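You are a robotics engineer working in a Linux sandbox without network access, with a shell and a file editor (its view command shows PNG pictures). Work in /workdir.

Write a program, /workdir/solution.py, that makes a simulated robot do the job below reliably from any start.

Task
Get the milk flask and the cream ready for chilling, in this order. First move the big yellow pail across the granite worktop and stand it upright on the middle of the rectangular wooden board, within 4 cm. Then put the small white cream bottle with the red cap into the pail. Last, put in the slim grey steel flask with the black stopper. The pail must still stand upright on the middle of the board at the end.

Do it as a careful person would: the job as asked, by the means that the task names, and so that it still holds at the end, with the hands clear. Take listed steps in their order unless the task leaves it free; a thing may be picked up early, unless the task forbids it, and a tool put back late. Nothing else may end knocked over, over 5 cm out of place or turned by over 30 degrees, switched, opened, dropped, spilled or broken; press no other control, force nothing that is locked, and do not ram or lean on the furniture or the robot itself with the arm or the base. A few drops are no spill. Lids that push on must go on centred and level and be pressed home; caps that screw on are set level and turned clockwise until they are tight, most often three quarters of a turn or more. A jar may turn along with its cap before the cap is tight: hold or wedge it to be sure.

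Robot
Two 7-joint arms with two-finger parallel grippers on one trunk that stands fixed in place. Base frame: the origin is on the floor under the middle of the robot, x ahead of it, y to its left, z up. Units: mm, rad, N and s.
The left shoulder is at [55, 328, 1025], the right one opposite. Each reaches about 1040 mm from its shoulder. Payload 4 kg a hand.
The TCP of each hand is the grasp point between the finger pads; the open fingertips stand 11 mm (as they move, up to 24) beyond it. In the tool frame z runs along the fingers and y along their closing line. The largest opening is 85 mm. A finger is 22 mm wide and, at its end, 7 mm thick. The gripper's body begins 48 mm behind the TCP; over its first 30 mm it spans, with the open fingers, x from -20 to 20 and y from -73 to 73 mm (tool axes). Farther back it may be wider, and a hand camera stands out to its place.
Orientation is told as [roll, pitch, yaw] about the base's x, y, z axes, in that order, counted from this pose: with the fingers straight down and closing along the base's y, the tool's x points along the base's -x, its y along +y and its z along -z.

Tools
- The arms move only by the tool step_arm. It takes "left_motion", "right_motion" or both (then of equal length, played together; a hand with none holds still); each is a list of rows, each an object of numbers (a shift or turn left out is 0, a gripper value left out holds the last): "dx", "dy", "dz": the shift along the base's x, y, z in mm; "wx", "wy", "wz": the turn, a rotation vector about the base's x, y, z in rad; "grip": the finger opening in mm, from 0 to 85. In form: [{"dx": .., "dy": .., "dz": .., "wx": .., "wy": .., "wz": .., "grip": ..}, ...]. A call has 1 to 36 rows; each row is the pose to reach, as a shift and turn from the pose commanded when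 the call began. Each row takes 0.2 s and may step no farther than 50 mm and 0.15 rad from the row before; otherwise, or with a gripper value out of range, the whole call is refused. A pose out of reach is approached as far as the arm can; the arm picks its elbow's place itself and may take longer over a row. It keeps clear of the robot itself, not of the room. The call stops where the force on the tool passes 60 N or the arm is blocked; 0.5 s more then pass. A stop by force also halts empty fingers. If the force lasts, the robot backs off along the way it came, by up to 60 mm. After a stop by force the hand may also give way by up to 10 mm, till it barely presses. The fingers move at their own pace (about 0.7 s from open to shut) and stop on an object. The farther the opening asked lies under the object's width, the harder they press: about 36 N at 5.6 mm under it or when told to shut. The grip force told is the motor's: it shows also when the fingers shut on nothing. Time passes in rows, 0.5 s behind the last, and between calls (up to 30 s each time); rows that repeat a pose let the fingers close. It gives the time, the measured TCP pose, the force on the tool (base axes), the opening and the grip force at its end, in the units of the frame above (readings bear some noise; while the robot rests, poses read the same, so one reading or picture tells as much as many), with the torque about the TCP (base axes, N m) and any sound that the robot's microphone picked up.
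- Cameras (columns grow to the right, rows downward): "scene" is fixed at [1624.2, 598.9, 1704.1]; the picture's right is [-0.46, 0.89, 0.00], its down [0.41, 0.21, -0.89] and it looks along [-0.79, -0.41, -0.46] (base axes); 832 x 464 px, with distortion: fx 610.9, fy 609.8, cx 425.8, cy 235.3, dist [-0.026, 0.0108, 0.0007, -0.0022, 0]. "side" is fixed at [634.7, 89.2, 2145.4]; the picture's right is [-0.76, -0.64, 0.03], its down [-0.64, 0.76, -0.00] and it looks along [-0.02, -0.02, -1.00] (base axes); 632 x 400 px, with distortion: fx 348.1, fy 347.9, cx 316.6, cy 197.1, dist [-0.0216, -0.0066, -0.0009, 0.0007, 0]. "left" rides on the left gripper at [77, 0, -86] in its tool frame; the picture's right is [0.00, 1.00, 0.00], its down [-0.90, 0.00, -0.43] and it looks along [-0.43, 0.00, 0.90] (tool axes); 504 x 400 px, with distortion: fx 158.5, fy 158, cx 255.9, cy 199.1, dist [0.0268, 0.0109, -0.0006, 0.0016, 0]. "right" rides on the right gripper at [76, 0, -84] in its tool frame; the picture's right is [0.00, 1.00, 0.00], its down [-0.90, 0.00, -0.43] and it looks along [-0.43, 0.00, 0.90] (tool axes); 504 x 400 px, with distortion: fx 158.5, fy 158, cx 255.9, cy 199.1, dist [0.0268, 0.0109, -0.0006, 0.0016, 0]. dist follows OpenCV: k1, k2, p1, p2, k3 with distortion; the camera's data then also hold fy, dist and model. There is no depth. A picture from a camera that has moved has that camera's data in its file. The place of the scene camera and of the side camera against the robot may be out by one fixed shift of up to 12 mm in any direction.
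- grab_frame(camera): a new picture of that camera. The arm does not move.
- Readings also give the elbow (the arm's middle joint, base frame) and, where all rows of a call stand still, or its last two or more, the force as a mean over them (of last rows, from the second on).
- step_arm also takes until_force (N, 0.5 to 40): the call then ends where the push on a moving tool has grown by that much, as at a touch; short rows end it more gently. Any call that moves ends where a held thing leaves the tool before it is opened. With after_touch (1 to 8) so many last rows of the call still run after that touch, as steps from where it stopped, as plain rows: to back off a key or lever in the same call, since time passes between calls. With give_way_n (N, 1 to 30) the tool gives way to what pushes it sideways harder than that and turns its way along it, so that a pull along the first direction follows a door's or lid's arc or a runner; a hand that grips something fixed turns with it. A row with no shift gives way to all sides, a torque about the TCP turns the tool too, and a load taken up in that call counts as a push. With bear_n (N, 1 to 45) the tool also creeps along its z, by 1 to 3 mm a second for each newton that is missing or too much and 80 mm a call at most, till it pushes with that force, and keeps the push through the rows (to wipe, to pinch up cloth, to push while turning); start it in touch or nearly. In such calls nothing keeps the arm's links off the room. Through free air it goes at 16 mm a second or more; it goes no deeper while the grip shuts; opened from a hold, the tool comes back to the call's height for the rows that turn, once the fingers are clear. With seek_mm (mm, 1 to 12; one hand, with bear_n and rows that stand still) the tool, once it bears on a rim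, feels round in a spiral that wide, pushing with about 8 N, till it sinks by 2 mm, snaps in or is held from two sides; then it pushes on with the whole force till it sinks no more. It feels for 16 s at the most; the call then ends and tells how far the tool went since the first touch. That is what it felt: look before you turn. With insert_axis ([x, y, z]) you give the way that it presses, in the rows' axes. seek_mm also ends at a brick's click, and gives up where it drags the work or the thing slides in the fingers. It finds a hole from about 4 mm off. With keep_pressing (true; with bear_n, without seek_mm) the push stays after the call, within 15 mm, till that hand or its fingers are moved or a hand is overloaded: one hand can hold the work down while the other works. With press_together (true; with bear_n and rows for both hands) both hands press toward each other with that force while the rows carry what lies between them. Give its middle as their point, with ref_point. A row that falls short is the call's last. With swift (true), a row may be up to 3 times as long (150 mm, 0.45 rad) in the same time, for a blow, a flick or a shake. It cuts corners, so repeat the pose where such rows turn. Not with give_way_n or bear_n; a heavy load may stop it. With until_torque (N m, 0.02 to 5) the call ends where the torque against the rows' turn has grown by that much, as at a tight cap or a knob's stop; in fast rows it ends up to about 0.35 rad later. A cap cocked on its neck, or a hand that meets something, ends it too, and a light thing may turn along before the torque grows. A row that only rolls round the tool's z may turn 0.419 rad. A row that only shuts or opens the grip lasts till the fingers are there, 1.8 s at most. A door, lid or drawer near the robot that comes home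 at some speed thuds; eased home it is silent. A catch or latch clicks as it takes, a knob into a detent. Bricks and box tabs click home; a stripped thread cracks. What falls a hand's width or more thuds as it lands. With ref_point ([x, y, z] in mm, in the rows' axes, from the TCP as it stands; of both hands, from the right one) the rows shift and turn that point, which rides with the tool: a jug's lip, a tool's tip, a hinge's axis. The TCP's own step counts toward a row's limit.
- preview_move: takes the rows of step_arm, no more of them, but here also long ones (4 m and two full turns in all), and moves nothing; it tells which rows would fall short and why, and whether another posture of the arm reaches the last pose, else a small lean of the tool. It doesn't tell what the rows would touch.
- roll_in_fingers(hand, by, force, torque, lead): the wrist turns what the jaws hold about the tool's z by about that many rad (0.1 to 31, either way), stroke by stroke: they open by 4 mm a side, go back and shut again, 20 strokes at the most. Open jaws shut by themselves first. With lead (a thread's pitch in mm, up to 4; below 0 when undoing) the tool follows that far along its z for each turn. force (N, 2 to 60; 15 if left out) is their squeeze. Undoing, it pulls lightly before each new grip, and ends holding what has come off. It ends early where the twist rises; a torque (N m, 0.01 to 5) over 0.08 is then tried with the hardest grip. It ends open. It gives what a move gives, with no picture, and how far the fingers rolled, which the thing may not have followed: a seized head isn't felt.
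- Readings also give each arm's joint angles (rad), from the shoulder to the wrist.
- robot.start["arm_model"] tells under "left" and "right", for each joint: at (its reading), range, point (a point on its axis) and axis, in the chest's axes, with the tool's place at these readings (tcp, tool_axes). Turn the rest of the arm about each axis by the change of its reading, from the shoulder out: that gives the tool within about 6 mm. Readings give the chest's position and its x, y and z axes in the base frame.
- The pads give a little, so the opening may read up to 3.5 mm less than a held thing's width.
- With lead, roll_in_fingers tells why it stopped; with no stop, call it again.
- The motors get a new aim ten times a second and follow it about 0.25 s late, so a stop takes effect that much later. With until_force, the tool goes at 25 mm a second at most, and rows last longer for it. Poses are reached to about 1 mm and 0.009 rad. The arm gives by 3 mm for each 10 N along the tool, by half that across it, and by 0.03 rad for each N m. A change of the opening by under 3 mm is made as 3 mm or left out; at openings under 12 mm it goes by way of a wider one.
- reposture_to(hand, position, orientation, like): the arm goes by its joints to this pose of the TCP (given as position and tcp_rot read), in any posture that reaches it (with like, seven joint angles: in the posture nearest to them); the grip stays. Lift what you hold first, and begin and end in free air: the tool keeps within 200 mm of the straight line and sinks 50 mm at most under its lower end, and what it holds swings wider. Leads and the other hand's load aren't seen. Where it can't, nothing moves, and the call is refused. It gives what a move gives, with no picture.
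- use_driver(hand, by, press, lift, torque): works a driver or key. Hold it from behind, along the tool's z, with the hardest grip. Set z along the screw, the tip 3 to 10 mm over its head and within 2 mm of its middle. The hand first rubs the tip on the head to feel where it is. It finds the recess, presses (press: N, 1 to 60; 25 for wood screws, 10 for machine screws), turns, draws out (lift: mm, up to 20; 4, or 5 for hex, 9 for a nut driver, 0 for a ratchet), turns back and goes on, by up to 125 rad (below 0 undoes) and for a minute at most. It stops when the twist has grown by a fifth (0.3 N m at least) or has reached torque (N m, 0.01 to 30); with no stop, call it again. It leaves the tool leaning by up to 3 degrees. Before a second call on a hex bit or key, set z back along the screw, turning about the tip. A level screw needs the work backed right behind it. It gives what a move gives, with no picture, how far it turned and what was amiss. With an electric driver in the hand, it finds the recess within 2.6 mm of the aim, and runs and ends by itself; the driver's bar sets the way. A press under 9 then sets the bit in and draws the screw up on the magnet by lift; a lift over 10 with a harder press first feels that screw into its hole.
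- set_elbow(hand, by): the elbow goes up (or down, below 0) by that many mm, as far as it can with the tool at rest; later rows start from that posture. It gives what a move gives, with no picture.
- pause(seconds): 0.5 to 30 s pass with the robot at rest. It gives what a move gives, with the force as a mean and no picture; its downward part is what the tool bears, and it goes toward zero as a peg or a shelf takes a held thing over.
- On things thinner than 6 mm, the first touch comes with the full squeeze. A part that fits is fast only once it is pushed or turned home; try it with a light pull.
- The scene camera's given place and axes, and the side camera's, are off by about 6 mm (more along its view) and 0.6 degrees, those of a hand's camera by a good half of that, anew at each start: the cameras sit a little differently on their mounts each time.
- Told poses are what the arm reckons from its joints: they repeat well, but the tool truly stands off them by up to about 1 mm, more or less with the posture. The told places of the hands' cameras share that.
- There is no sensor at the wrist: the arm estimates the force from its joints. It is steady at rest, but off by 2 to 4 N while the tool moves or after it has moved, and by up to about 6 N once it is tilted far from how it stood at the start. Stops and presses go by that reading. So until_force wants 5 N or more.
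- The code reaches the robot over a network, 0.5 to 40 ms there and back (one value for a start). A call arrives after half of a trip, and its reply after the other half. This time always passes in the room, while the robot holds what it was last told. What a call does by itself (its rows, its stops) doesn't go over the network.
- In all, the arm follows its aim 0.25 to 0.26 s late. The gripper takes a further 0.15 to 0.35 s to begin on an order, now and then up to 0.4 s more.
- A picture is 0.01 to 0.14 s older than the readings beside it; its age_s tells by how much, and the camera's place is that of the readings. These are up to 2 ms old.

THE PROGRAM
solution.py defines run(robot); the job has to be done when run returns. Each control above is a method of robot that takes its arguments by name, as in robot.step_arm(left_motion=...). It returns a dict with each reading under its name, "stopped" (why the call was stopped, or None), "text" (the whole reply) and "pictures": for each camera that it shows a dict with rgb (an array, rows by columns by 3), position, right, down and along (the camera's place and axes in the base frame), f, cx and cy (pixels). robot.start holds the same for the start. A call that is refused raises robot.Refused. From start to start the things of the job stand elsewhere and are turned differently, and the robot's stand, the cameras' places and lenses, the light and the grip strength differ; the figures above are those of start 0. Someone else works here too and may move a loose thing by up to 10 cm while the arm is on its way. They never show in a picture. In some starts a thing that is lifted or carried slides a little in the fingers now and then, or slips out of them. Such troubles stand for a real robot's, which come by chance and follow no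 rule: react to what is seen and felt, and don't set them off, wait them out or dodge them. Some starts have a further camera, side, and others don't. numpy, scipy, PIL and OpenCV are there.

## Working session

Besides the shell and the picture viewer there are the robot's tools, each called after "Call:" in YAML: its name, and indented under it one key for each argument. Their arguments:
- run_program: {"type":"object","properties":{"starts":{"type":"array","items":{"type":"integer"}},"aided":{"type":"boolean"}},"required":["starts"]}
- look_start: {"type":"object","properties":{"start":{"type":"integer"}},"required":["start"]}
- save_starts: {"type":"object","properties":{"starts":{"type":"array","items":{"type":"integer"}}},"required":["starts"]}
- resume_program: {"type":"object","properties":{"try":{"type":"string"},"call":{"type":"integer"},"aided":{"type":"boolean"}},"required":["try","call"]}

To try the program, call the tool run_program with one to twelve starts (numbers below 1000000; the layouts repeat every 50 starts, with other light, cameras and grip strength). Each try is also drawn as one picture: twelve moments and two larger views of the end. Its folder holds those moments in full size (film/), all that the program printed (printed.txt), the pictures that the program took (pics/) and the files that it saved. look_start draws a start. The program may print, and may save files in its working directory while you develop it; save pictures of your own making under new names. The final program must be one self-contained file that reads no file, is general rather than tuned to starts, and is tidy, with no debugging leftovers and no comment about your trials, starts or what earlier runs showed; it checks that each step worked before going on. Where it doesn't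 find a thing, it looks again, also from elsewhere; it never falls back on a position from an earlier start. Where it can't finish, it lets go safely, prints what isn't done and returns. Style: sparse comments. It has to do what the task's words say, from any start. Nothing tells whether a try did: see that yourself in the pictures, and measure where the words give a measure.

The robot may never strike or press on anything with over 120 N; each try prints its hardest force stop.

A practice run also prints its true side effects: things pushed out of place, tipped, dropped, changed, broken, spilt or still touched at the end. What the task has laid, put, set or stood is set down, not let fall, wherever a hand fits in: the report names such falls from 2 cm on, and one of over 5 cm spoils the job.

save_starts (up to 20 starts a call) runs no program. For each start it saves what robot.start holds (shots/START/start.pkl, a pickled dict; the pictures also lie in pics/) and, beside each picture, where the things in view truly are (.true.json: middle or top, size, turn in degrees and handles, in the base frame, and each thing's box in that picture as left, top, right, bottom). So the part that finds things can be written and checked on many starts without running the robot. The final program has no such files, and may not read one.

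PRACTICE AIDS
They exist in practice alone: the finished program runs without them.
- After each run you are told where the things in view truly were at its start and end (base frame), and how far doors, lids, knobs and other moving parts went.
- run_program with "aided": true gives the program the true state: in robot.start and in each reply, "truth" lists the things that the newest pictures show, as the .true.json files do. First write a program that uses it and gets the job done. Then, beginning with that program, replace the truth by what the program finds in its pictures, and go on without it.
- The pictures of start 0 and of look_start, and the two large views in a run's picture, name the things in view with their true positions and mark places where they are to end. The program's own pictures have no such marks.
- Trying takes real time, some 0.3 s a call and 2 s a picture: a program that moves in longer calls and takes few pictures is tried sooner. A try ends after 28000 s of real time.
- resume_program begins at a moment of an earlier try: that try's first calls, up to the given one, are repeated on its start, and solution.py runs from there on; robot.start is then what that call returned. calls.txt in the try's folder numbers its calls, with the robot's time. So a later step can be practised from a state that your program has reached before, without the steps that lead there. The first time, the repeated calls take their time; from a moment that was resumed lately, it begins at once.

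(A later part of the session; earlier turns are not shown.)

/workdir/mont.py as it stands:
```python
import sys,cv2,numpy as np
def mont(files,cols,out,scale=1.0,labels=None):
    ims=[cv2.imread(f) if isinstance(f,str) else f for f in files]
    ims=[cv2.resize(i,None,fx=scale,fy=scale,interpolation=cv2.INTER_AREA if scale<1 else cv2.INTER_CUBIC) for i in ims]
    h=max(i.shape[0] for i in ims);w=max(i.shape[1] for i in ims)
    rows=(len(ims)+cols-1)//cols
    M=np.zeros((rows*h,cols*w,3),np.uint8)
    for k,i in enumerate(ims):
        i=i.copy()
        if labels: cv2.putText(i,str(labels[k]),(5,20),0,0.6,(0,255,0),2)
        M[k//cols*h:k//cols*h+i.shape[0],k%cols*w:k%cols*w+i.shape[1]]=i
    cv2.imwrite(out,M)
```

```bash
cd /workdir; cat src/b_see.py
```

```text
# ---------------------------------------------------------------- seeing

AZIMUTHS = np.radians(np.arange(0, 360, 3))


def ramp(value, zero, one):
    return np.clip((value - zero) / (one - zero), 0, 1)


def blur(image, sigma):
    return cv2.GaussianBlur(image.astype(np.float32), (0, 0), sigma)


def remounted(position, axes, mount):
    """A camera's place and axes, corrected by a shift (mm) and a turn (mrad) in its own axes."""
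    return position + axes @ mount[:3], axes @ Rotation.from_rotvec(mount[3:] / 1000).as_matrix()


class View:
    """One picture, split into layers that tell how much each pixel looks like a material."""

    def __init__(self, camera, picture, mount, robot_spheres):
        self.camera, self.picture, self.on_hand = camera, picture, camera in HANDS
        told = np.column_stack([picture["right"], picture["down"], picture["along"]])
        self.position, self.axes = remounted(picture["position"], told, mount)
        self.clear = self.unblocked(*robot_spheres)
        self.colour = blur(picture["rgb"], 0.7)
        fullness = np.minimum(self.colour / np.maximum(blur(self.colour, 2).max((0, 1)), 230), 1)
        raw = 3 + self.colour * (1 + 0.8 * fullness ** 13)  # the camera compresses highlights
        top = raw.max(2)
        greyish = (self.clear > 0) & (top > 60) & (top < 260) & (raw.min(2) > 0.65 * top)
        greys = raw[greyish] if greyish.sum() > 500 else raw.reshape(-1, 3)
        level = greys.mean(1, keepdims=True)
        red, green, blue = np.moveaxis(raw / np.median(greys / level, axis=0) / np.median(level), -1, 0)
        light, warm, cool = (red + green + blue) / 3, green / red, blue / green
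        burnt = ramp(fullness[..., 0], 0.9, 0.97)
        glare = burnt * ramp(fullness[..., 1], 0.83, 0.9)
        vivid = ramp(warm, 0.55, 0.42)
        neutral = ramp(np.maximum(np.abs(red - green), np.abs(green - blue)) / (light + 0.3), 0.2, 0.1)
        grain = np.sqrt(blur((light - blur(light, 2)) ** 2, 1.5))
        self.light = light
        yellow = (ramp(cool - 0.25 * glare, 0.66, 0.5) * ramp(warm + 0.2 * burnt, 0.62, 0.7)
                  * ramp(warm - 0.3 * burnt, 1.04, 0.98) * ramp(light, 0.15, 0.25))
        self.layers = {
            "yellow": yellow,
            "wood": ramp(cool, 0.52, 0.6) * ramp(cool, 0.9, 0.8) * ramp(warm + 0.25 * burnt, 0.72, 0.78)
            * ramp(warm - 0.15 * burnt, 0.97, 0.92) * ramp(light, 0.4, 0.55),
            "red": ramp(warm, 0.7, 0.42) * ramp(cool, 1.5, 1.25) * ramp(cool + 0.4 * vivid, 0.55, 0.7)
            * ramp(red + 0.25 * vivid, 0.45, 0.7),
            "white": ramp(blue, 0.95, 1.3) * ramp(warm, 0.6, 0.8) * ramp(cool, 0.72, 0.85),
            "black": ramp(light, 0.68, 0.42) * (1 - 0.7 * yellow),
            "steel": neutral * ramp(light, 0.25, 0.4) * ramp(light, 1.2, 0.95) * ramp(grain, 0.1, 0.05),
        }

    def pixels(self, points):
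        local = (points - self.position) @ self.axes
        x, y = (local[..., i] / np.maximum(local[..., 2], 1) for i in (0, 1))
        k1, k2, p1, p2, k3 = self.picture.get("dist", np.zeros(5))
        r2 = np.minimum(x * x + y * y, 5 if self.on_hand else 1.5)
        gain = 1 + r2 * (k1 + r2 * (k2 + r2 * k3)) + 2 * (p1 * np.clip(y, -3, 3) + p2 * np.clip(x, -3, 3))
        column = self.picture["f"] * (x * gain + p2 * r2) + self.picture["cx"]
        row = self.picture.get("fy", self.picture["f"]) * (y * gain + p1 * r2) + self.picture["cy"]
        return np.clip(np.stack([column, row], -1), -3000, 3000)

    def precision(self, place):
        return 1 / (1 + (span(self.position, place) / 450) ** 2) if self.on_hand else 0.08

    def features(self):
        """Rays to distinctive points, in the camera's axes, and their descriptors."""
        p = self.picture
        grey = cv2.cvtColor(np.array(p["rgb"], np.uint8), cv2.COLOR_RGB2GRAY)
        mask = cv2.erode(self.clear.astype(np.uint8), np.ones((9, 9)))
        points, descriptors = cv2.SIFT_create(contrastThreshold=0.02).detectAndCompute(grey, mask)
        if len(points) < 10:
            return None
        lens = np.array([[p["f"], 0, p["cx"]], [0, p.get("fy", p["f"]), p["cy"]], [0, 0, 1]])
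        pixels = np.array([[point.pt] for point in points]) - 0.25  # SIFT's pixel grid is offset
        flat = cv2.undistortPoints(pixels, lens, np.array(p.get("dist", np.zeros(5)), float))[:, 0]
        rays = np.column_stack([flat, np.ones(len(flat))])
        return rays / np.linalg.norm(rays, axis=1, keepdims=True), descriptors

    def unblocked(self, centres, radii):
        """One where the robot does not stand in the picture."""
        mask = np.ones(self.picture["rgb"].shape[:2], np.float32)
        turns = np.linspace(0, 2 * math.pi, 12, endpoint=False)[:, None]
        for centre, radius in zip(centres, radii + (5 if self.on_hand else 18)):
            ray = centre - self.position
            if ray @ self.axes[:, 2] > radius:
                across = np.cross(ray, self.axes[:, 0])
                across /= np.linalg.norm(across)
                ring = np.cos(turns) * across + np.sin(turns) * np.cross(across, ray) / np.linalg.norm(ray)
                cv2.fillConvexPoly(mask, self.pixels(centre + radius * ring).astype(np.int32), 0)
        if self.on_hand:
            mask[round(self.picture["cy"] + 0.56 * self.picture["f"]):] = 0
        return mask

    @staticmethod
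    def read(image, pixels):
        return ndimage.map_coordinates(image, [pixels[..., 1], pixels[..., 0]], order=1)

    def sees(self, points, pail):
        """One for the points that are in the picture and not hidden by the robot or the pail's wall."""
        seen = self.read(self.clear, self.pixels(points))
        if pail is None:
            return seen
        ray = self.position - points
        to_rim = np.clip((pail[2] + PAIL_HEIGHT - points[..., 2:]) / np.maximum(ray[..., 2:], 1), 0, 1)
        inside = []
        for part in np.linspace(0, 1, 6):
            passing = points + part * to_rim * ray
            inside.append(span(passing, pail) < PAIL_FOOT + 0.135 * (passing[..., 2] - pail[2]))
        return seen * (np.all(inside, 0) | ~np.any(inside, 0))

    def cover(self, layer, points, pail=None):
        """How much the visible ones of these points look like a material, and the share that is visible."""
        seen = self.sees(points, pail)
        return (seen * self.read(self.layers[layer], self.pixels(points))).sum(-1) / (seen.sum(-1) + 0.1), seen.mean(-1)

    def contrast(self, layer, loop, margin, pail=None):
        """How well a material fills a closed outline and ends there, and the share of the outline that is visible."""
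        corners = self.pixels(loop)
        sides = np.roll(corners, -1, -2) - corners
        middles, length = corners + sides / 2, np.linalg.norm(sides, axis=-1) + 1e-6
        outward = np.stack([sides[..., 1], -sides[..., 0]], -1)
        outward *= np.sign((outward * middles).sum((-1, -2), keepdims=True)) / length[..., None]
        outward *= 1.2 + margin * self.picture["f"] / np.linalg.norm(loop - self.position, axis=-1, keepdims=True)
        inner, outer = middles - outward, middles + outward
        weight = np.linalg.norm(np.roll(loop, -1, -2) - loop, axis=-1) * self.picture["f"]
        weight = np.minimum(length, weight / np.linalg.norm(loop - self.position, axis=-1))
        seen = self.sees((loop + np.roll(loop, -1, -2)) / 2, pail)
        seen = seen * self.read(self.clear, inner) * self.read(self.clear, outer)
        step = self.read(self.layers[layer], inner) - self.read(self.layers[layer], outer)
        return (weight * seen * step).sum(-1) / ((weight * seen).sum(-1) + 1), (weight * seen).sum(-1) / weight.sum(-1)

    def outline(self, feet, low, high, lip=0.0, count=12):
        """The outline of an upright cone between two (height, radius) circles, as a loop of points for each foot."""
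        (z0, r0), (z1, r1) = low, high
        eye = self.position - feet
        shrink = np.maximum(eye[..., 2] - z1, 1) / np.maximum(eye[..., 2] - z0, 2)
        apart = (1 - shrink) * span(self.position, feet) + 1e-6
        half = np.arccos(np.clip((r1 - shrink * r0) / apart, -1, 1))[..., None]
        arc, side = np.linspace(0, 1, 2 * count), np.linspace(0, 1, count // 2 + 2)[1:-1]
        angles = np.concatenate([half + arc * (2 * math.pi - 2 * half), -half + 0 * side,
                                 half * np.linspace(-1, 1, count), half + 0 * side], -1)
        rise = np.where(half > 0, np.concatenate([1 + 0 * arc, side[::-1], np.zeros(count), side]), 1)[..., None]
        radius = r0 + rise * (r1 - r0) + lip * (rise == 1)
        return feet[..., None, :] + radius * direction(angles + bearing(eye)[..., None]) + UP * (z0 + rise * (z1 - z0))

    def face(self, feet, radius, heights, angles=(-0.6, 0, 0.6)):
        """Points on the side of an upright cylinder that is turned to the camera."""
        angle, height = (grid.ravel() for grid in np.meshgrid(angles, heights))
        out = direction(bearing(self.position - feet)[..., None] + angle)
        return feet[..., None, :] + radius * out + UP * height[:, None]


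def pail_match(view, feet, margin):
    loop = view.outline(feet, (2, PAIL_FOOT), (PAIL_HEIGHT - 2, PAIL_RIM - 2), 6.5, 12 if margin > 8 else 24)
    return view.contrast("yellow", loop, margin)


def board_match(view, places, margin, pail):
    """A place is the board's x, y and turn."""
    middle, edges = places[..., None, :] * [1, 1, 0], []
    for side in range(4):
        out, (depth, size) = direction(places[..., 2, None] + side * math.pi / 2), np.roll(BOARD_SIZE, side)
        edge = middle + out * depth / 2 + np.cross(UP, out) * np.arange(-size / 2, size / 2 + 1, 25)[:, None]
        facing = ((view.position - edge) * out).sum(-1, keepdims=True) > 0
        edges.append(edge + UP * np.where(facing, WORKTOP + 3, BOARD_TOP))
    return view.contrast("wood", np.concatenate(edges, -2), margin, pail)


def cap_match(view, feet, margin, bottle, pail):
    loop = view.outline(feet, (bottle.cap_foot, bottle.cap_radius), (bottle.height, bottle.cap_radius))
    return view.contrast(bottle.cap_colour, loop, min(margin, bottle.cap_radius / 3), pail)


def bottle_match(view, feet, margin, bottle, pail):
    """The cap has to stand out, be of one colour, and sit on the right kind of body."""
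    edge, seen = cap_match(view, feet, margin, bottle, pail)
    crown = view.face(feet, bottle.cap_radius / 2, [bottle.height - 3], range(6))
    filled, _ = view.cover(bottle.cap_colour, crown, pail)
    if bottle == CREAM:
        body, shown = view.cover("white", view.face(feet, 27, [132], (-0.9, 0, 0.9)), pail)
    else:
        body, shown = view.cover("steel", view.face(feet, bottle.radius, [40, 80, 120, 160]), pail)
        shown = shown * ramp(span(view.position, feet) / (view.position[2] - feet[..., 2]), 0.1, 0.3)
    if pail is not None:
        shown = shown * (span(feet, pail) > PAIL_FOOT)  # in the pail everything is tinted
    return 1.3 * edge * filled * (1 - 0.6 * shown * (1 - body)), seen


def support(views, match, places, margin):
    """For each view how much it speaks for or against a thing being at these places."""
    votes = []
    for view in views:
        score, seen = match(view, places, margin)
        votes.append((np.clip(score, 0 if view.on_hand else 0.15, 1) - 0.3) * ramp(seen, 0.05, 0.5))
    return np.array(votes)


def refine(views, match, place, steps, margin=2.0):
    """The best place nearby on ever finer grids, and how well it matches."""
    offsets = np.array(list(itertools.product(*[np.arange(-3, 4) * step if step else [0] for step in steps])))
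    for scale in (1, 0.4, 0.15):
        places = place + scale * offsets
        scores, seen = np.moveaxis([match(view, places, max(margin, scale * steps[0])) for view in views], 1, 0)
        weights = seen.mean(1, keepdims=True) * [[view.precision(place)] for view in views]
        merit = (scores * weights).sum(0) / (weights.sum() + 0.01)
        place = np.average(places, axis=0, weights=ramp(merit, merit.max() - 0.03, merit.max()))
    return place, merit.max()


def worktop_grid(xs, ys):
    return np.stack(np.meshgrid(xs, ys, [WORKTOP], indexing="ij"), -1)[:, :, 0]


def search_grid(step):
    """Places all over the part of the room that the arms reach."""
    return worktop_grid(np.arange(100, 1150, step), np.arange(-800, 950, step))


def search(views, match, places, worthwhile, step):
    """The place on a grid that the views agree on best, each within its mounting error, and their vote for it."""
    if not worthwhile.any():
        return None, 0.0
    total = np.zeros(worthwhile.shape)
    for view, votes in zip(views, support(views, match, places[worthwhile], 0.7 * step)):
        chart = np.full(worthwhile.shape, -0.3)
        chart[worthwhile] = votes
        size = 2 * round((8 if view.on_hand else 22) / step) + 1
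        total += 0.8 * ndimage.maximum_filter(chart, (size, size, 1)[:chart.ndim]) + 0.2 * chart
    best = np.unravel_index(total.argmax(), total.shape)
    return places[best], total[best]


def glimpses(views, layer, points, pail=None):
    """In how many views a material shows at these points."""
    return sum(np.multiply(*view.cover(layer, points, pail)) for view in views)


def find_pail(views, board):
    """Like the other finders, returns the best guess and whether it is sure."""
    places = search_grid(20)
    places[..., 2] = ground(places, board, None)
    worthwhile = glimpses(views, "yellow", places[..., None, :] + UP * [[100], [200]]) > 0.7
    foot, vote = search(views, pail_match, places, worthwhile, 20)
    log('  pail vote', vote)
    if vote < 0.9:
        return foot, False
    return refine(views, pail_match, foot, (8, 8, 0))[0], True


@dataclass
class Lean:
    """The tilt of a pail that rests on the board's edge, as a turn about its lowest point."""
    pivot: np.ndarray
    turn: np.ndarray

    def tilted(self, pose):
        return pose_of(self.pivot + self.turn @ (pose[:3] - self.pivot), self.turn @ axes_of(pose))

    def righted(self, view):
        """The view with its camera moved so that the pail stands upright."""
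        view = copy.copy(view)
        view.position, view.axes = self.pivot + self.turn.T @ (view.position - self.pivot), self.turn.T @ view.axes
        return view


def find_lean(views, pail, board):
    """The pail's Lean, and its foot as the righted views see it."""
    raised = ground(pail + (PAIL_FOOT + 20) * direction(AZIMUTHS), board, None) > WORKTOP
    uphill = direction(bearing(raised @ direction(AZIMUTHS)))
    best = refine(views, pail_match, pail, (6, 6, 0))[1] + 0.02, Lean(pail, np.eye(3)), pail
    for tilt in (0.08, 0.11, 0.14) if 0 < raised.mean() < 0.6 else ():
        guess = at_height(pail, WORKTOP) + tilt * PAIL_HEIGHT / 2 * uphill
        lean = Lean(guess - PAIL_FOOT * uphill, Rotation.from_rotvec(tilt * np.cross(uphill, UP)).as_matrix())
        foot, merit = refine([lean.righted(view) for view in views], pail_match, guess, (6, 6, 0))
        log('   lean', tilt, merit, best[0])
        if merit > best[0]:
            best = merit, lean, foot
    return best[1:]


def spout_evidence(view, pail):
    """For each of AZIMUTHS how much the rim's edge bulges there, and a white grip shows on the opposite side."""
    foot = refine([view], pail_match, pail, (6, 6, 0))[0]
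    out, radii = direction(AZIMUTHS)[:, None], np.arange(110, 170)
    pixels = view.pixels(foot + out * radii[:, None] + UP * (PAIL_HEIGHT - 2))
    colour = np.array([view.read(channel, pixels) for channel in np.moveaxis(view.colour, -1, 0)])
    red, green, blue = np.roll(colour, 2, -1) - np.roll(colour, -2, -1)
    yellow = ndimage.maximum_filter1d(np.roll(view.read(view.layers["yellow"], pixels), 4, -1), 5)
    edge = np.maximum(np.maximum(red + green, green - blue), 0) * yellow
    edge *= view.read(view.clear, pixels)[:, 22:42].min(1, keepdims=True) / (edge.max(1, keepdims=True) + 20)
    sharp = ramp(np.linalg.norm(pixels[:, 40] - pixels[:, 30], axis=-1), 1.5, 5)

    def along(outline):
        cells = np.stack(np.broadcast_arrays(outline - radii[0], np.arange(len(AZIMUTHS))), -1)
        return (sharp * view.read(edge, cells)).sum(-1)

    circles = np.array(list(itertools.product(range(-9, 10), range(-9, 10), range(134, 143))))
    circles = circles @ (direction(AZIMUTHS) + UP).T
    circle = circles[along(circles).argmax()]
    bulge = along(circle + 9.5 * np.exp(-(wrap(AZIMUTHS - AZIMUTHS[:, None]) / 0.24) ** 2)) - along(circle)

    def whiteness(radius, lengths):
        points = foot - radius * out + np.array(lengths)[:, None] * np.cross(UP, out) + UP * (PAIL_HEIGHT - 28)
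        return view.cover("white", points, foot)

    grip, shown = whiteness(147, np.linspace(-33, 33, 9))
    around = np.maximum(whiteness(170, np.linspace(-40, 40, 9))[0], whiteness(147, [-66, -58, 58, 66])[0])
    return bulge + 5 * shown * (grip ** 2 * (1 - around ** 2) - 0.5 * (1 - grip))


def find_spout(views, pail):
    evidence = sum(spout_evidence(view, pail) for view in views)
    azimuth = AZIMUTHS[evidence.argmax()]
    lead = evidence.max() - evidence[np.abs(wrap(AZIMUTHS - azimuth)) > 0.35].max()
    log('  spout lead', lead)
    return pail + PAIL_RIM * direction(azimuth), lead > (5 if len(views) < 7 else 1)


def find_board(views, pail, last_seen):
    grid = search_grid(20)
    nearby = np.concatenate([radius * direction(np.arange(12) * math.pi / 6) for radius in (60, 120)])
    worthwhile = glimpses(views, "wood", grid[..., None, :] + nearby, pail) > 0.15
    places = np.repeat(grid[:, :, None], 15, axis=2)
    places[..., 2] = np.arange(15) * math.pi / 15
    match = functools.partial(board_match, pail=pail)
    place, _ = search(views, match, places, np.repeat(worthwhile[..., None], 15, axis=2), 20)
    if place is None:
        return last_seen, False
    # Under the pail little more than a corner shows, which a board turned a quarter round it fits too.
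    diagonals = direction(place[2] + np.radians([45, 135, 225, 315]))
    turned = place + [0, 0, math.pi / 2] + np.ptp(BOARD_SIZE) / math.sqrt(2) * diagonals
    options = [(refine(views, match, start, (8, 8, 0.05))[0], 0) for start in (place, *turned)]
    if last_seen is not None:
        options.append((refine(views, match, last_seen, (3, 3, 0.02))[0], 0.25))
    votes = [support(views, match, place[None], 6).sum() + favour for place, favour in options]
    log('  board vote', np.round(votes, 2).tolist())
    return options[np.argmax(votes)][0], max(votes) > 0.7


def ground(places, board, pail):
    """The height at which a thing stands at these places."""
    height = np.full(places.shape[:-1], WORKTOP)
    if board is not None:
        offset = (places - board) * [1, 1, 0]
        on_board = [np.abs(offset @ direction(board[2] + k * math.pi / 2)) < BOARD_SIZE[k] / 2 for k in (0, 1)]
        height = np.where(np.all(on_board, 0), BOARD_TOP, height)
    return height if pail is None else np.where(span(places, pail) < PAIL_FOOT, pail[2] + PAIL_FLOOR, height)


def find_bottle(views, bottle, board, pail, within=math.inf):
    places = search_grid(7)
    places[..., 2] = ground(places, board, pail)
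    worthwhile = glimpses(views, bottle.cap_colour, places[..., None, :] + UP * bottle.grip_height, pail) > 0.4
    match = functools.partial(bottle_match, bottle=bottle, pail=pail)
    foot, vote = search(views, match, places, worthwhile & (span(places, pail) < within), 7)
    log('  ', bottle.name, 'vote', vote)
    if vote < 0.85:
        return foot, False
    return refine(views, match, foot, (4, 4, 0))[0], True


def shows_in_pail(views, bottle, pail):
    """Whether the cap's colour is seen through the pail's mouth, however the bottle lies."""
    grid = search_grid(4) + UP * (pail[2] + PAIL_HEIGHT - WORKTOP)
    mouth = grid[span(grid, pail) < PAIL_FOOT]
    counts = [(glimpses([view], bottle.cap_colour, mouth[:, None]) > 0.5).sum() for view in views if view.on_hand]
    area = 4 ** 2 * max(counts)
    log('   area', area / bottle.cap_radius ** 2)
    return area > (80 if bottle == CREAM else 1500)


def bare_worktop(views, places):
    """Where hand views agree on a speckled surface at the worktop's height, with no cord or plug on it."""
    photos, slopes, clear = [], [], []
    for view in views:
        pixels = view.pixels(places)
        photos.append(view.read(view.light, pixels))
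        clear.append(view.read(view.clear, pixels))
        a, b = np.gradient(blur(photos[-1], 1) / (blur(photos[-1], 10) + 0.25))
        gain = clear[-1] / np.sqrt(blur(a * a + b * b, 2) + 1e-4)
        slopes.append(np.stack([a, b, 0.7 * (a + b), 0.7 * (a - b)], -1) * gain[..., None])
    agreement = np.zeros(np.shape(photos))
    for (i, j), shift in itertools.product(itertools.combinations(range(len(views)), 2), np.ndindex(3, 3)):
        alike = blur(slopes[i] * np.roll(slopes[j], np.subtract(shift, 1), (0, 1)), 3.5).min(-1)
        agreement[[i, j]] = np.maximum(agreement[[i, j]], alike)
    trust = [ramp(blur(alike, 5), 0.05, 0.25) ** 2 * seen + 1e-4 for alike, seen in zip(agreement, clear)]
    photo = np.average([p * blur(t, 15) / blur(p * t + 1e-6, 15) for p, t in zip(photos, trust)], 0,
                       [t / np.linalg.norm(places - view.position, axis=-1) ** 6 for t, view in zip(trust, views)])
    bare = (blur(agreement.max(0), 2) > 0.14) & (blur(photo, 3.5) < 1.28)
    for end in np.round(10 * direction(np.arange(16) * math.pi / 16)[:, :2]).astype(int):
        line = cv2.line(np.zeros((21, 21), np.uint8), (10 - end).tolist(), (10 + end).tolist(), 1)
        bare &= cv2.dilate(photo, line) > 0.82
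    debug_image('bare', np.clip(photo * 140, 0, 255) * (0.4 + 0.6 * bare))
    return bare


def free_spots(views, middle, board):
    """Rows of x, y, z and the radius of bare worktop round that place."""
    side = np.arange(-450, 450, 2.5)
    places = worktop_grid(middle[0] + side, middle[1] + side)
    bare = bare_worktop([view for view in views if view.on_hand], places) & (ground(places, board, None) == WORKTOP)
    radius = 2.5 * ndimage.distance_transform_edt(bare) - 5
    spots = np.dstack([places, radius])[20:-20:3, 20:-20:3].reshape(-1, 4)
    return spots[spots[:, 3] > CREAM.radius]


def mounting_error(views):
    """The correction of a hand camera that makes the rays to the same point meet, from whatever pose."""
    features = [(view, *found) for view in views if (found := view.features())]
    pairs = []
    for (one, rays, looks), (other, other_rays, other_looks) in itertools.combinations(features, 2):
        pairs += [((one.position, other.position), (one.axes, other.axes), (rays[a.queryIdx], other_rays[a.trainIdx]))
                  for a, b in cv2.BFMatcher().knnMatch(looks, other_looks, 2) if a.distance < 0.75 * b.distance]
    mount = np.zeros(6)
    if len(pairs) < 100:
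        return mount
    positions, axes, rays = map(np.array, zip(*pairs))

    def misses(mount):
        eyes, turned = remounted(positions, axes, mount)
        sights = np.einsum("nkij,nkj->nki", turned, rays)
        normals = np.cross((eyes[:, 1] - eyes[:, 0])[:, None], sights)
        return 160 * (normals[:, 0] * sights[:, 1]).sum(-1) / np.linalg.norm(normals, axis=(1, 2))

    for gate in (8, 2.5, 1):
        good = np.abs(misses(mount)) < gate
        mount = least_squares(lambda x: np.append(misses(x)[good], 0.1 * x), mount, loss="cauchy", f_scale=gate / 6).x
    log('mount', mount, good.sum(), len(good))
    return mount * (good.sum() > 100 and np.abs(mount).max() < 20)


class Eyes:
    def __init__(self, robot, arms):
        self.robot, self.arms = robot, arms
        self.mounts = {camera: np.zeros(6) for camera in (*robot.start["pictures"], *HANDS)}

    def view(self, camera):
        spheres = [arm_spheres(arm.shoulder, arm.pose, arm.opening, arm.reading("elbow")) for arm in self.arms]
        spheres += [([arm.reading("position")], [0.6 * arm.opening]) for arm in self.arms if arm.loaded]
        picture = self.robot.grab_frame(camera=camera)["pictures"][camera]
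        return View(camera, picture, self.mounts[camera], [np.concatenate(part) for part in zip(*spheres)])

    def all_views(self):
        return [self.view(camera) for camera in self.mounts]

    def align(self, views, pail):
        """Shifts the fixed cameras so that they see the pail where the hand cameras do."""
        for view in views:
            foot, merit = refine([view], pail_match, pail, (8, 8, 0))
            if merit > 0.5 and not view.on_hand:
                self.mounts[view.camera][:3] += (pail - foot) @ view.axes
```

```bash
cd /workdir; cat src/z_debug.py; cat final.py; cat fv.py; cat runs/024_start239/printed.txt; cat runs/024_start249/printed.txt; wc -l runs/024_start2{39,49}/calls.txt
```

```text
import pickle, time
np.set_printoptions(suppress=True, precision=1, linewidth=200)
TRUTH = {}; DBG = dict(n=0, frames=[], r={})
def log(*a): print(*[round(float(x), 2) if isinstance(x, (float, np.floating)) else x for x in a], file=open('log.txt', 'a'))
def debug_image(name, im): cv2.imwrite(f'{name}{DBG["n"]:03d}.png', im.astype(np.uint8)[::-1, ::-1])
class debug_robot:
    def __init__(s, r):
        if int(r.start['pictures']['scene']['f'] * 10) % 2: r.start['pictures'].pop('side', None)
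        log('cams', list(r.start['pictures']))
        s.r = r; DBG['r'].update(r.start)
        for t in r.start.get('truth', []): TRUTH[t['name']] = t
    def __getattr__(s, k):
        f = getattr(s.r, k)
        if k in ('start', 'Refused'): return f
        def g(**kw):
            rep = f(**kw); DBG['r'].update(rep)
            for t in rep.get('truth') or []: TRUTH[t['name']] = t
            if k == 'grab_frame':
                DBG['n'] += 1
                pickle.dump(dict(pictures=rep['pictures'], readings={k: v for k, v in DBG['r'].items() if k not in ('pictures', 'truth', 'text')}, truth=dict(TRUTH)), open(f'f{DBG["n"]:03d}.pkl', 'wb'))
            elif rep.get('stopped'): log('    stopped:', rep['stopped'][:90])
            return rep
        return g
def debug_err(n, p): return np.round((np.array(p) - TRUTH[n]['centre'])[:2]) if n in TRUTH else np.round(p)
def debug_survey(j):
    log('SURVEY f%d t%.0f' % (DBG['n'], j.readings['t']), 'off %.0f' % span(j.pail, j.board), *[f"{n[:5]} {np.round(p[:2])} e{debug_err(n, p)}" + (f" TILT{TRUTH[n]['tilt']}" if n in TRUTH and TRUTH[n]['tilt'] > 2 else '') for n, p in (('bucket', j.pail), ('wooden board', j.board), *[(b.name, f) for b, f in j.feet.items()])])
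    pickle.dump(j.eyes.mounts, open('mounts.pkl', 'wb'))
def debug_track(n, p, m): log('    track f%d' % DBG['n'], n[:5], debug_err(n, p), m)
def debug_note(arm, n, tag):
    if n in TRUTH: t = TRUTH[n]; log('   ', tag, t['centre'], 'tilt', t['tilt'], t['foot_top_z'][0], 'op', arm.opening, 'F', arm.reading('contact_force'))
def debug_hopeless(tr): return sum('nowhere' in str(t) or 'no way' in str(t) for t in tr) >= 1
import re
parts=[open(f'/workdir/src/{n}.py').read().strip('\n') for n in ('a_head','c_plan','b_see','d_arm','e_job')]
s='\n\n\n'.join(parts)+'\n'
s=s.replace(' or debug_hopeless([trouble])','').replace('debug_robot(robot)','robot')
s=''.join(l for l in s.splitlines(True) if not re.match(r'\s*(log|debug_\w+)\(',l))
assert 'debug' not in s and 'TRUTH' not in s and 'log(' not in s
open('/workdir/solution.py','w').write(s)
import sys,time,glob,pickle,os,re
from mont import mont
for f in ('a_head','c_plan','b_see'): exec(open(f'/workdir/src/{f}.py').read())
def log(*a): pass
def debug_image(*a): pass
np.set_printoptions(suppress=True,precision=2,linewidth=200)
SH={'left':np.array([60,330,1025.]),'right':np.array([60,-330,1025.])}
def spheres(r):
    out=[]
    for n in SH:
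        ax=Rotation.from_euler('xyz',r[n+'_tcp_rot']).as_matrix()@TOOL_DOWN
        out.append(arm_spheres(SH[n],pose_of(r[n+'_position'],ax),r[n+'_opening'],np.array(r[n+'_elbow'],float)))
        if r[n+'_opening']>3 and r[n+'_grip_force']>10: out.append(([r[n+'_position']],[.6*r[n+'_opening']]))
    return [np.concatenate(x) for x in zip(*out)]
def rdir(run): a,b=run.split('_'); return f'/workdir/runs/{a}_start{b}'
def frame(run,n):
    d=pickle.load(open(f'{rdir(run)}/f{n:03d}.pkl','rb')); M=pickle.load(open(rdir(run)+'/mounts.pkl','rb'))
    (c,p),=d['pictures'].items(); v=View(c,p,M[c],spheres(d['readings'])); v.T=d['truth']; v.r=d['readings']; return v
def survey_frames(run):
    cams=[list(pickle.load(open(f,'rb'))['pictures'])[0] for f in sorted(glob.glob(rdir(run)+'/f*.pkl'))]
    out=[]
    for m in re.finditer(r'SURVEY f(\d+)',open(rdir(run)+'/log.txt').read()):
        n=int(m[1]); k=max(i for i in range(n) if cams[i]=='scene'); out.append(range(k+1,n+1))
    return out
def runs(pat): return [r.split('/')[-1].replace('start','') for r in sorted(glob.glob('/workdir/runs/'+pat)) if os.path.exists(r+'/mounts.pkl')]
def foot(T,n): return at_height(T[n]['centre'],max(T[n]['foot_top_z'][0],900))
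def board_of(T):
    B=T['wooden board']; return np.array([*B['centre'][:2],np.radians(B['yaw']+(90 if B['size'][0]<B['size'][1] else 0))])
def layers(v):
    L=v.layers; im=np.zeros(v.clear.shape+(3,))
    for n,c in (('yellow',(0,255,255)),('wood',(0,110,220)),('red',(0,0,255)),('white',(255,255,255)),('black',(200,0,0)),('steel',(0,160,0))): im=np.maximum(im,L[n][...,None]*c)
    return (im*(0.25+0.75*v.clear[...,None])+40*(1-v.clear[...,None])).clip(0,255).astype(np.uint8)
def bgr(v): return v.picture['rgb'][...,::-1].copy()
def crop(v,im,P,r,h,n=240):
    q=v.pixels(v.outline(P,(0,r),(h,r))); lo=q.min(0); hi=q.max(0); c=(lo+hi)/2; s=min(max(hi-lo),400)
    M=np.array([[n/s,0,n/2-c[0]*n/s],[0,n/s,n/2-c[1]*n/s]]); return cv2.warpAffine(im,M,(n,n))
Looking again: the left hand did not get there (stopped in row 9 (left hand): the held thing left the tool; the commanded pose is now the measured one).
Looking again: the cream bottle is nowhere to be seen standing.
Looking again: the cream bottle is nowhere to be seen standing.
Looking again: the cream bottle is nowhere to be seen standing.
Looking again: the cream bottle is nowhere to be seen standing.
Looking again: the cream bottle is nowhere to be seen standing.
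Looking again: the cream bottle is nowhere to be seen standing.
Looking again: the cream bottle is nowhere to be seen standing.
Not done: the cream bottle is not in the pail; the steel flask is not in the pail.
Looking again: the load slipped out of the right hand.
Looking again: the right hand did not get there (stopped in row 4 (right hand): the held thing left the tool; the commanded pose is now the measured one).
Looking again: the load slipped out of the right hand.
Looking again: the cream bottle is nowhere to be seen standing.
Looking again: the cream bottle is nowhere to be seen standing.
Looking again: the cream bottle is nowhere to be seen standing.
Looking again: the cream bottle is nowhere to be seen standing.
Looking again: the cream bottle is nowhere to be seen standing.
Not done: the cream bottle is not in the pail; the steel flask is not in the pail.
  376 runs/024_start239/calls.txt
  327 runs/024_start249/calls.txt
  703 total
```

```bash
cd /workdir; cut -c1-260 runs/024_start239/calls.txt | sed -n 60,125p
```

```text
60 113.2 s step_arm
61 113.2 s grab_frame
62 115.0 s step_arm
63 115.0 s grab_frame
64 116.8 s step_arm
65 116.8 s grab_frame
66 118.4 s step_arm
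67 118.4 s grab_frame
68 120.5 s step_arm
69 122.4 s step_arm
70 124.5 s step_arm
71 126.1 s pause
72 127.6 s step_arm
73 130.3 s step_arm
74 133.1 s step_arm
75 133.1 s grab_frame
76 133.2 s grab_frame
77 133.3 s grab_frame
78 133.4 s grab_frame
79 137.9 s step_arm
80 137.9 s grab_frame
81 140.3 s step_arm
82 142.9 s step_arm
83 143.0 s grab_frame
84 145.6 s step_arm
85 147.6 s step_arm
86 147.7 s grab_frame
87 149.6 s step_arm
88 151.9 s step_arm
89 151.9 s grab_frame
90 153.9 s step_arm
91 156.8 s step_arm
92 156.9 s grab_frame
93 159.6 s step_arm
94 162.2 s step_arm
95 162.2 s grab_frame
96 164.4 s step_arm
97 167.5 s step_arm
98 167.6 s grab_frame
99 170.3 s step_arm
100 173.1 s step_arm
101 173.1 s grab_frame
102 175.5 s step_arm
103 177.9 s step_arm
104 177.9 s grab_frame
105 179.9 s step_arm
106 182.4 s step_arm
107 182.4 s grab_frame
108 184.6 s step_arm
109 187.2 s step_arm
110 187.2 s grab_frame
111 189.4 s step_arm
112 191.9 s step_arm
113 192.0 s grab_frame
114 194.2 s step_arm
115 197.0 s step_arm
116 197.0 s grab_frame
117 199.2 s step_arm
118 199.8 s grab_frame
119 200.0 s grab_frame
120 200.0 s grab_frame
121 200.1 s grab_frame
122 204.6 s step_arm
123 204.6 s grab_frame
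124 207.0 s step_arm
125 209.8 s step_arm
```

View /workdir/runs/024_start239/film.png

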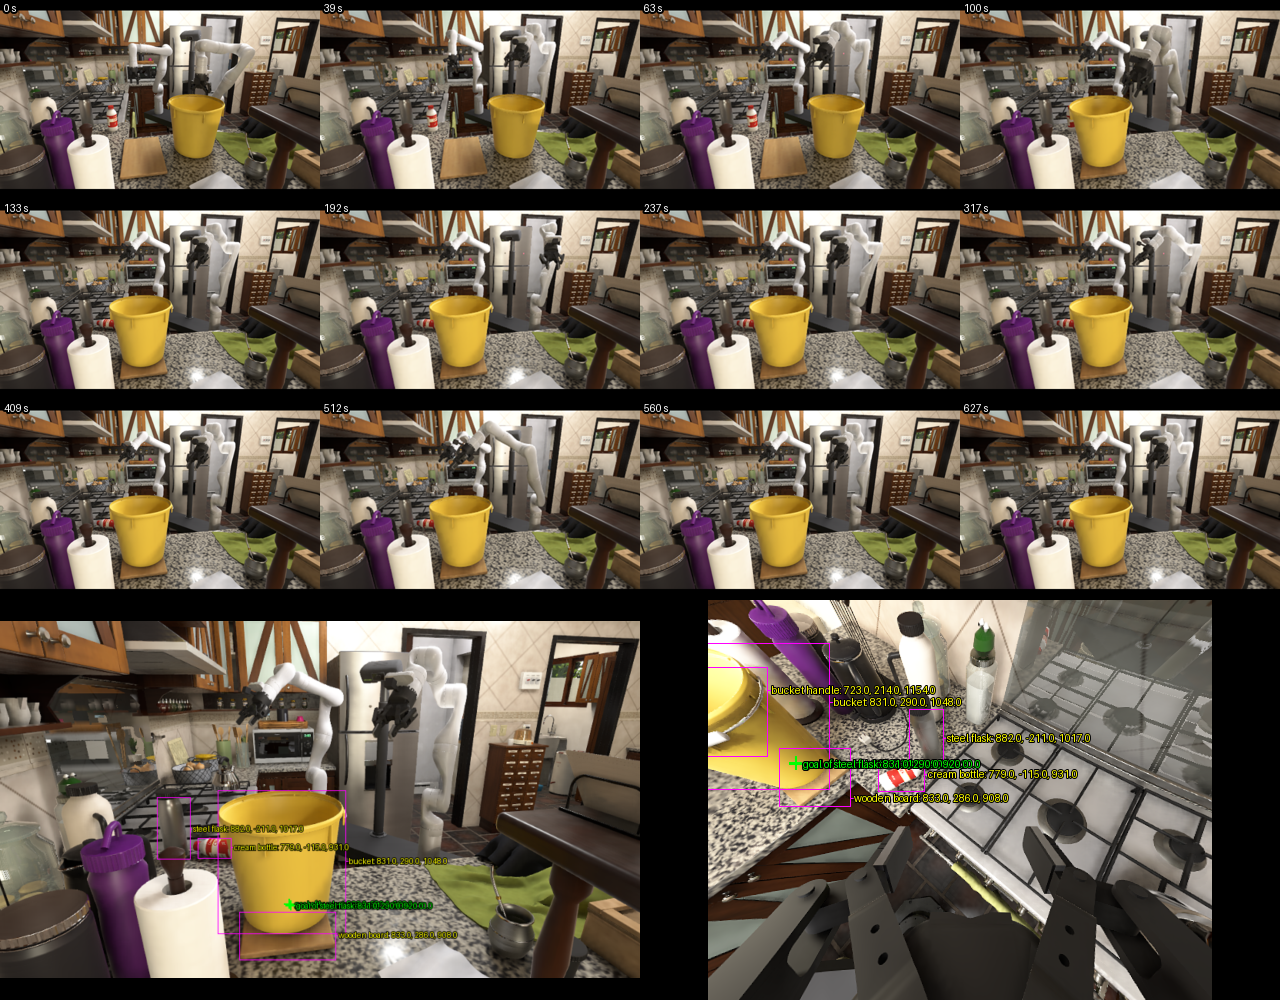

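View /workdir/runs/024_start249/film.png

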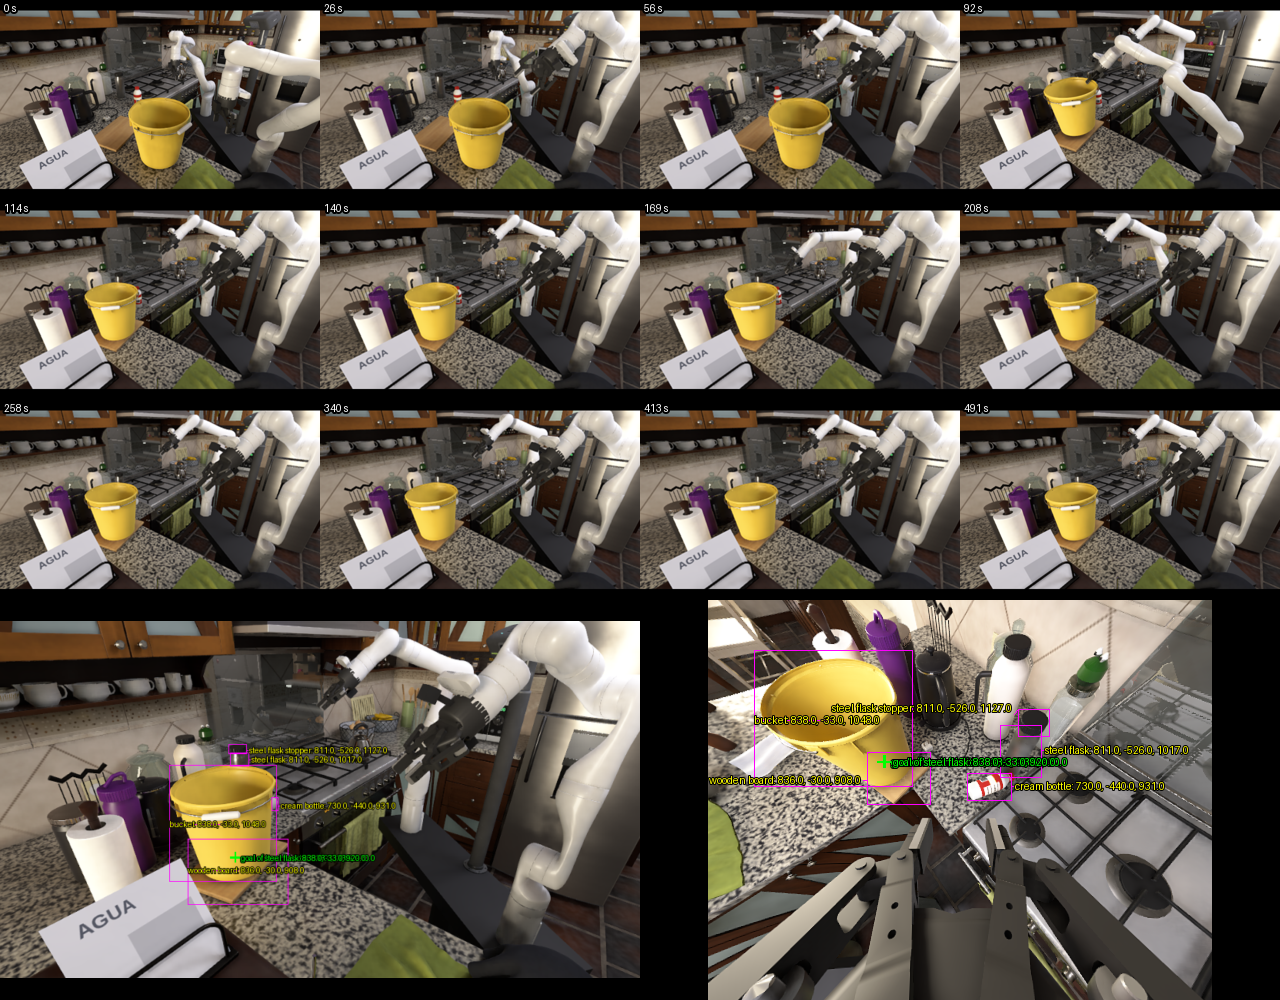

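```bash
cd /workdir; ls runs/024_start239/pics | head -80 | tr '\n' ' '; echo; grep -n pause runs/024_start249/calls.txt; ls runs/024_start249/pics | grep png | tr '\n' ' '; cat mont.py; cat dev.sh build.sh; cat inj_drop.py
```

```text
000_left.json 000_left.png 000_right.json 000_right.png 000_scene.json 000_scene.png 000_side.json 000_side.png 001_left.json 001_left.png 005_left.json 005_left.png 007_left.json 007_left.png 013_left.json 013_left.png 016_left.json 016_left.png 018_left.json 018_left.png 019_right.json 019_right.png 023_right.json 023_right.png 026_right.json 026_right.png 031_right.json 031_right.png 034_right.json 034_right.png 036_right.json 036_right.png 037_scene.json 037_scene.png 038_right.json 038_right.png 039_left.json 039_left.png 040_side.json 040_side.png 043_left.json 043_left.png 048_left.json 048_left.png 051_left.json 051_left.png 053_left.json 053_left.png 058_scene.json 058_scene.png 059_right.json 059_right.png 060_left.json 060_left.png 061_side.json 061_side.png 069_scene.json 069_scene.png 070_right.json 070_right.png 071_left.json 071_left.png 072_side.json 072_side.png 076_left.json 076_left.png 078_left.json 078_left.png 081_left.json 081_left.png 083_left.json 083_left.png 093_scene.json 093_scene.png 094_right.json 094_right.png 095_left.json 095_left.png 096_side.json 096_side.png 
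70:70 125.8 s pause
90:90 153.4 s pause
109:109 179.4 s pause
000_left.png 000_right.png 000_scene.png 000_side.png 001_left.png 005_left.png 007_left.png 013_left.png 016_left.png 018_left.png 019_right.png 023_right.png 026_right.png 031_right.png 034_right.png 036_right.png 037_scene.png 038_right.png 039_left.png 040_side.png 043_right.png 048_left.png 051_left.png 053_left.png 058_scene.png 059_right.png 060_left.png 061_side.png 069_scene.png 070_right.png 071_left.png 072_side.png 076_right.png 078_right.png 080_right.png 083_right.png 091_scene.png 092_right.png 093_left.png 094_side.png 098_right.png 100_right.png 102_right.png 104_right.png 114_scene.png 115_right.png 116_left.png 117_side.png 121_right.png 123_right.png 125_right.png 127_right.png 135_scene.png 136_right.png 137_left.png 138_side.png 140_right.png 143_right.png 147_right.png 150_right.png 153_right.png 157_right.png 160_right.png 163_right.png 167_right.png 170_left.png 173_right.png 177_left.png 180_right.png 182_scene.png 183_right.png 184_left.png 185_side.png 187_right.png 190_right.png 193_right.png 197_right.png 200_right.png 203_right.png 207_right.png 210_right.png 213_right.png 217_left.png 220_right.png 223_left.png 226_right.png 229_scene.png 230_right.png 231_left.png 232_side.png 234_right.png 237_right.png 240_right.png 244_right.png 247_right.png 250_right.png 253_right.png 257_right.png 260_right.png 263_left.png 266_right.png 270_left.png 273_right.png 275_scene.png 276_right.png 277_left.png 278_side.png 280_right.png 283_right.png 286_right.png 289_right.png 293_right.png 296_right.png 299_right.png 302_right.png 305_right.png 309_left.png 312_right.png 315_left.png 318_right.png 320_scene.png 321_right.png 322_left.png 323_side.png 325_right.png 328_right.png 331_right.png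 334_right.png 337_right.png 341_right.png 344_right.png 347_right.png 350_right.png 353_left.png 356_right.png 360_left.png 363_right.png import sys,cv2,numpy as np
def mont(files,cols,out,scale=1.0,labels=None):
    ims=[cv2.imread(f) if isinstance(f,str) else f for f in files]
    ims=[cv2.resize(i,None,fx=scale,fy=scale,interpolation=cv2.INTER_AREA if scale<1 else cv2.INTER_CUBIC) for i in ims]
    h=max(i.shape[0] for i in ims);w=max(i.shape[1] for i in ims)
    rows=(len(ims)+cols-1)//cols
    M=np.zeros((rows*h,cols*w,3),np.uint8)
    for k,i in enumerate(ims):
        i=i.copy()
        if labels: cv2.putText(i,str(labels[k]),(5,20),0,0.6,(0,255,0),2)
        M[k//cols*h:k//cols*h+i.shape[0],k%cols*w:k%cols*w+i.shape[1]]=i
    cv2.imwrite(out,M)
./build.sh a_head c_plan b_see d_arm e_job z_debug; python3 -c "import solution"
#!/bin/bash
cd /workdir/src; python3 - "$@" <<'P'
import sys
open('../solution.py','w').write('\n\n'.join(open(f+'.py').read() for f in sys.argv[1:]))
P

_tr = Arm.travel
def tr(self, poses, speed=35.0):
    _tr(self, poses, speed)
    if speed == 22 and not DBG.get('inj2') and self.pose[2] > 1330:
        DBG['inj2'] = 1
        self.send([dict(grip=70.0)] * 3); self.grip(0)
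        raise Trouble('injected drop')
Arm.travel = tr
```

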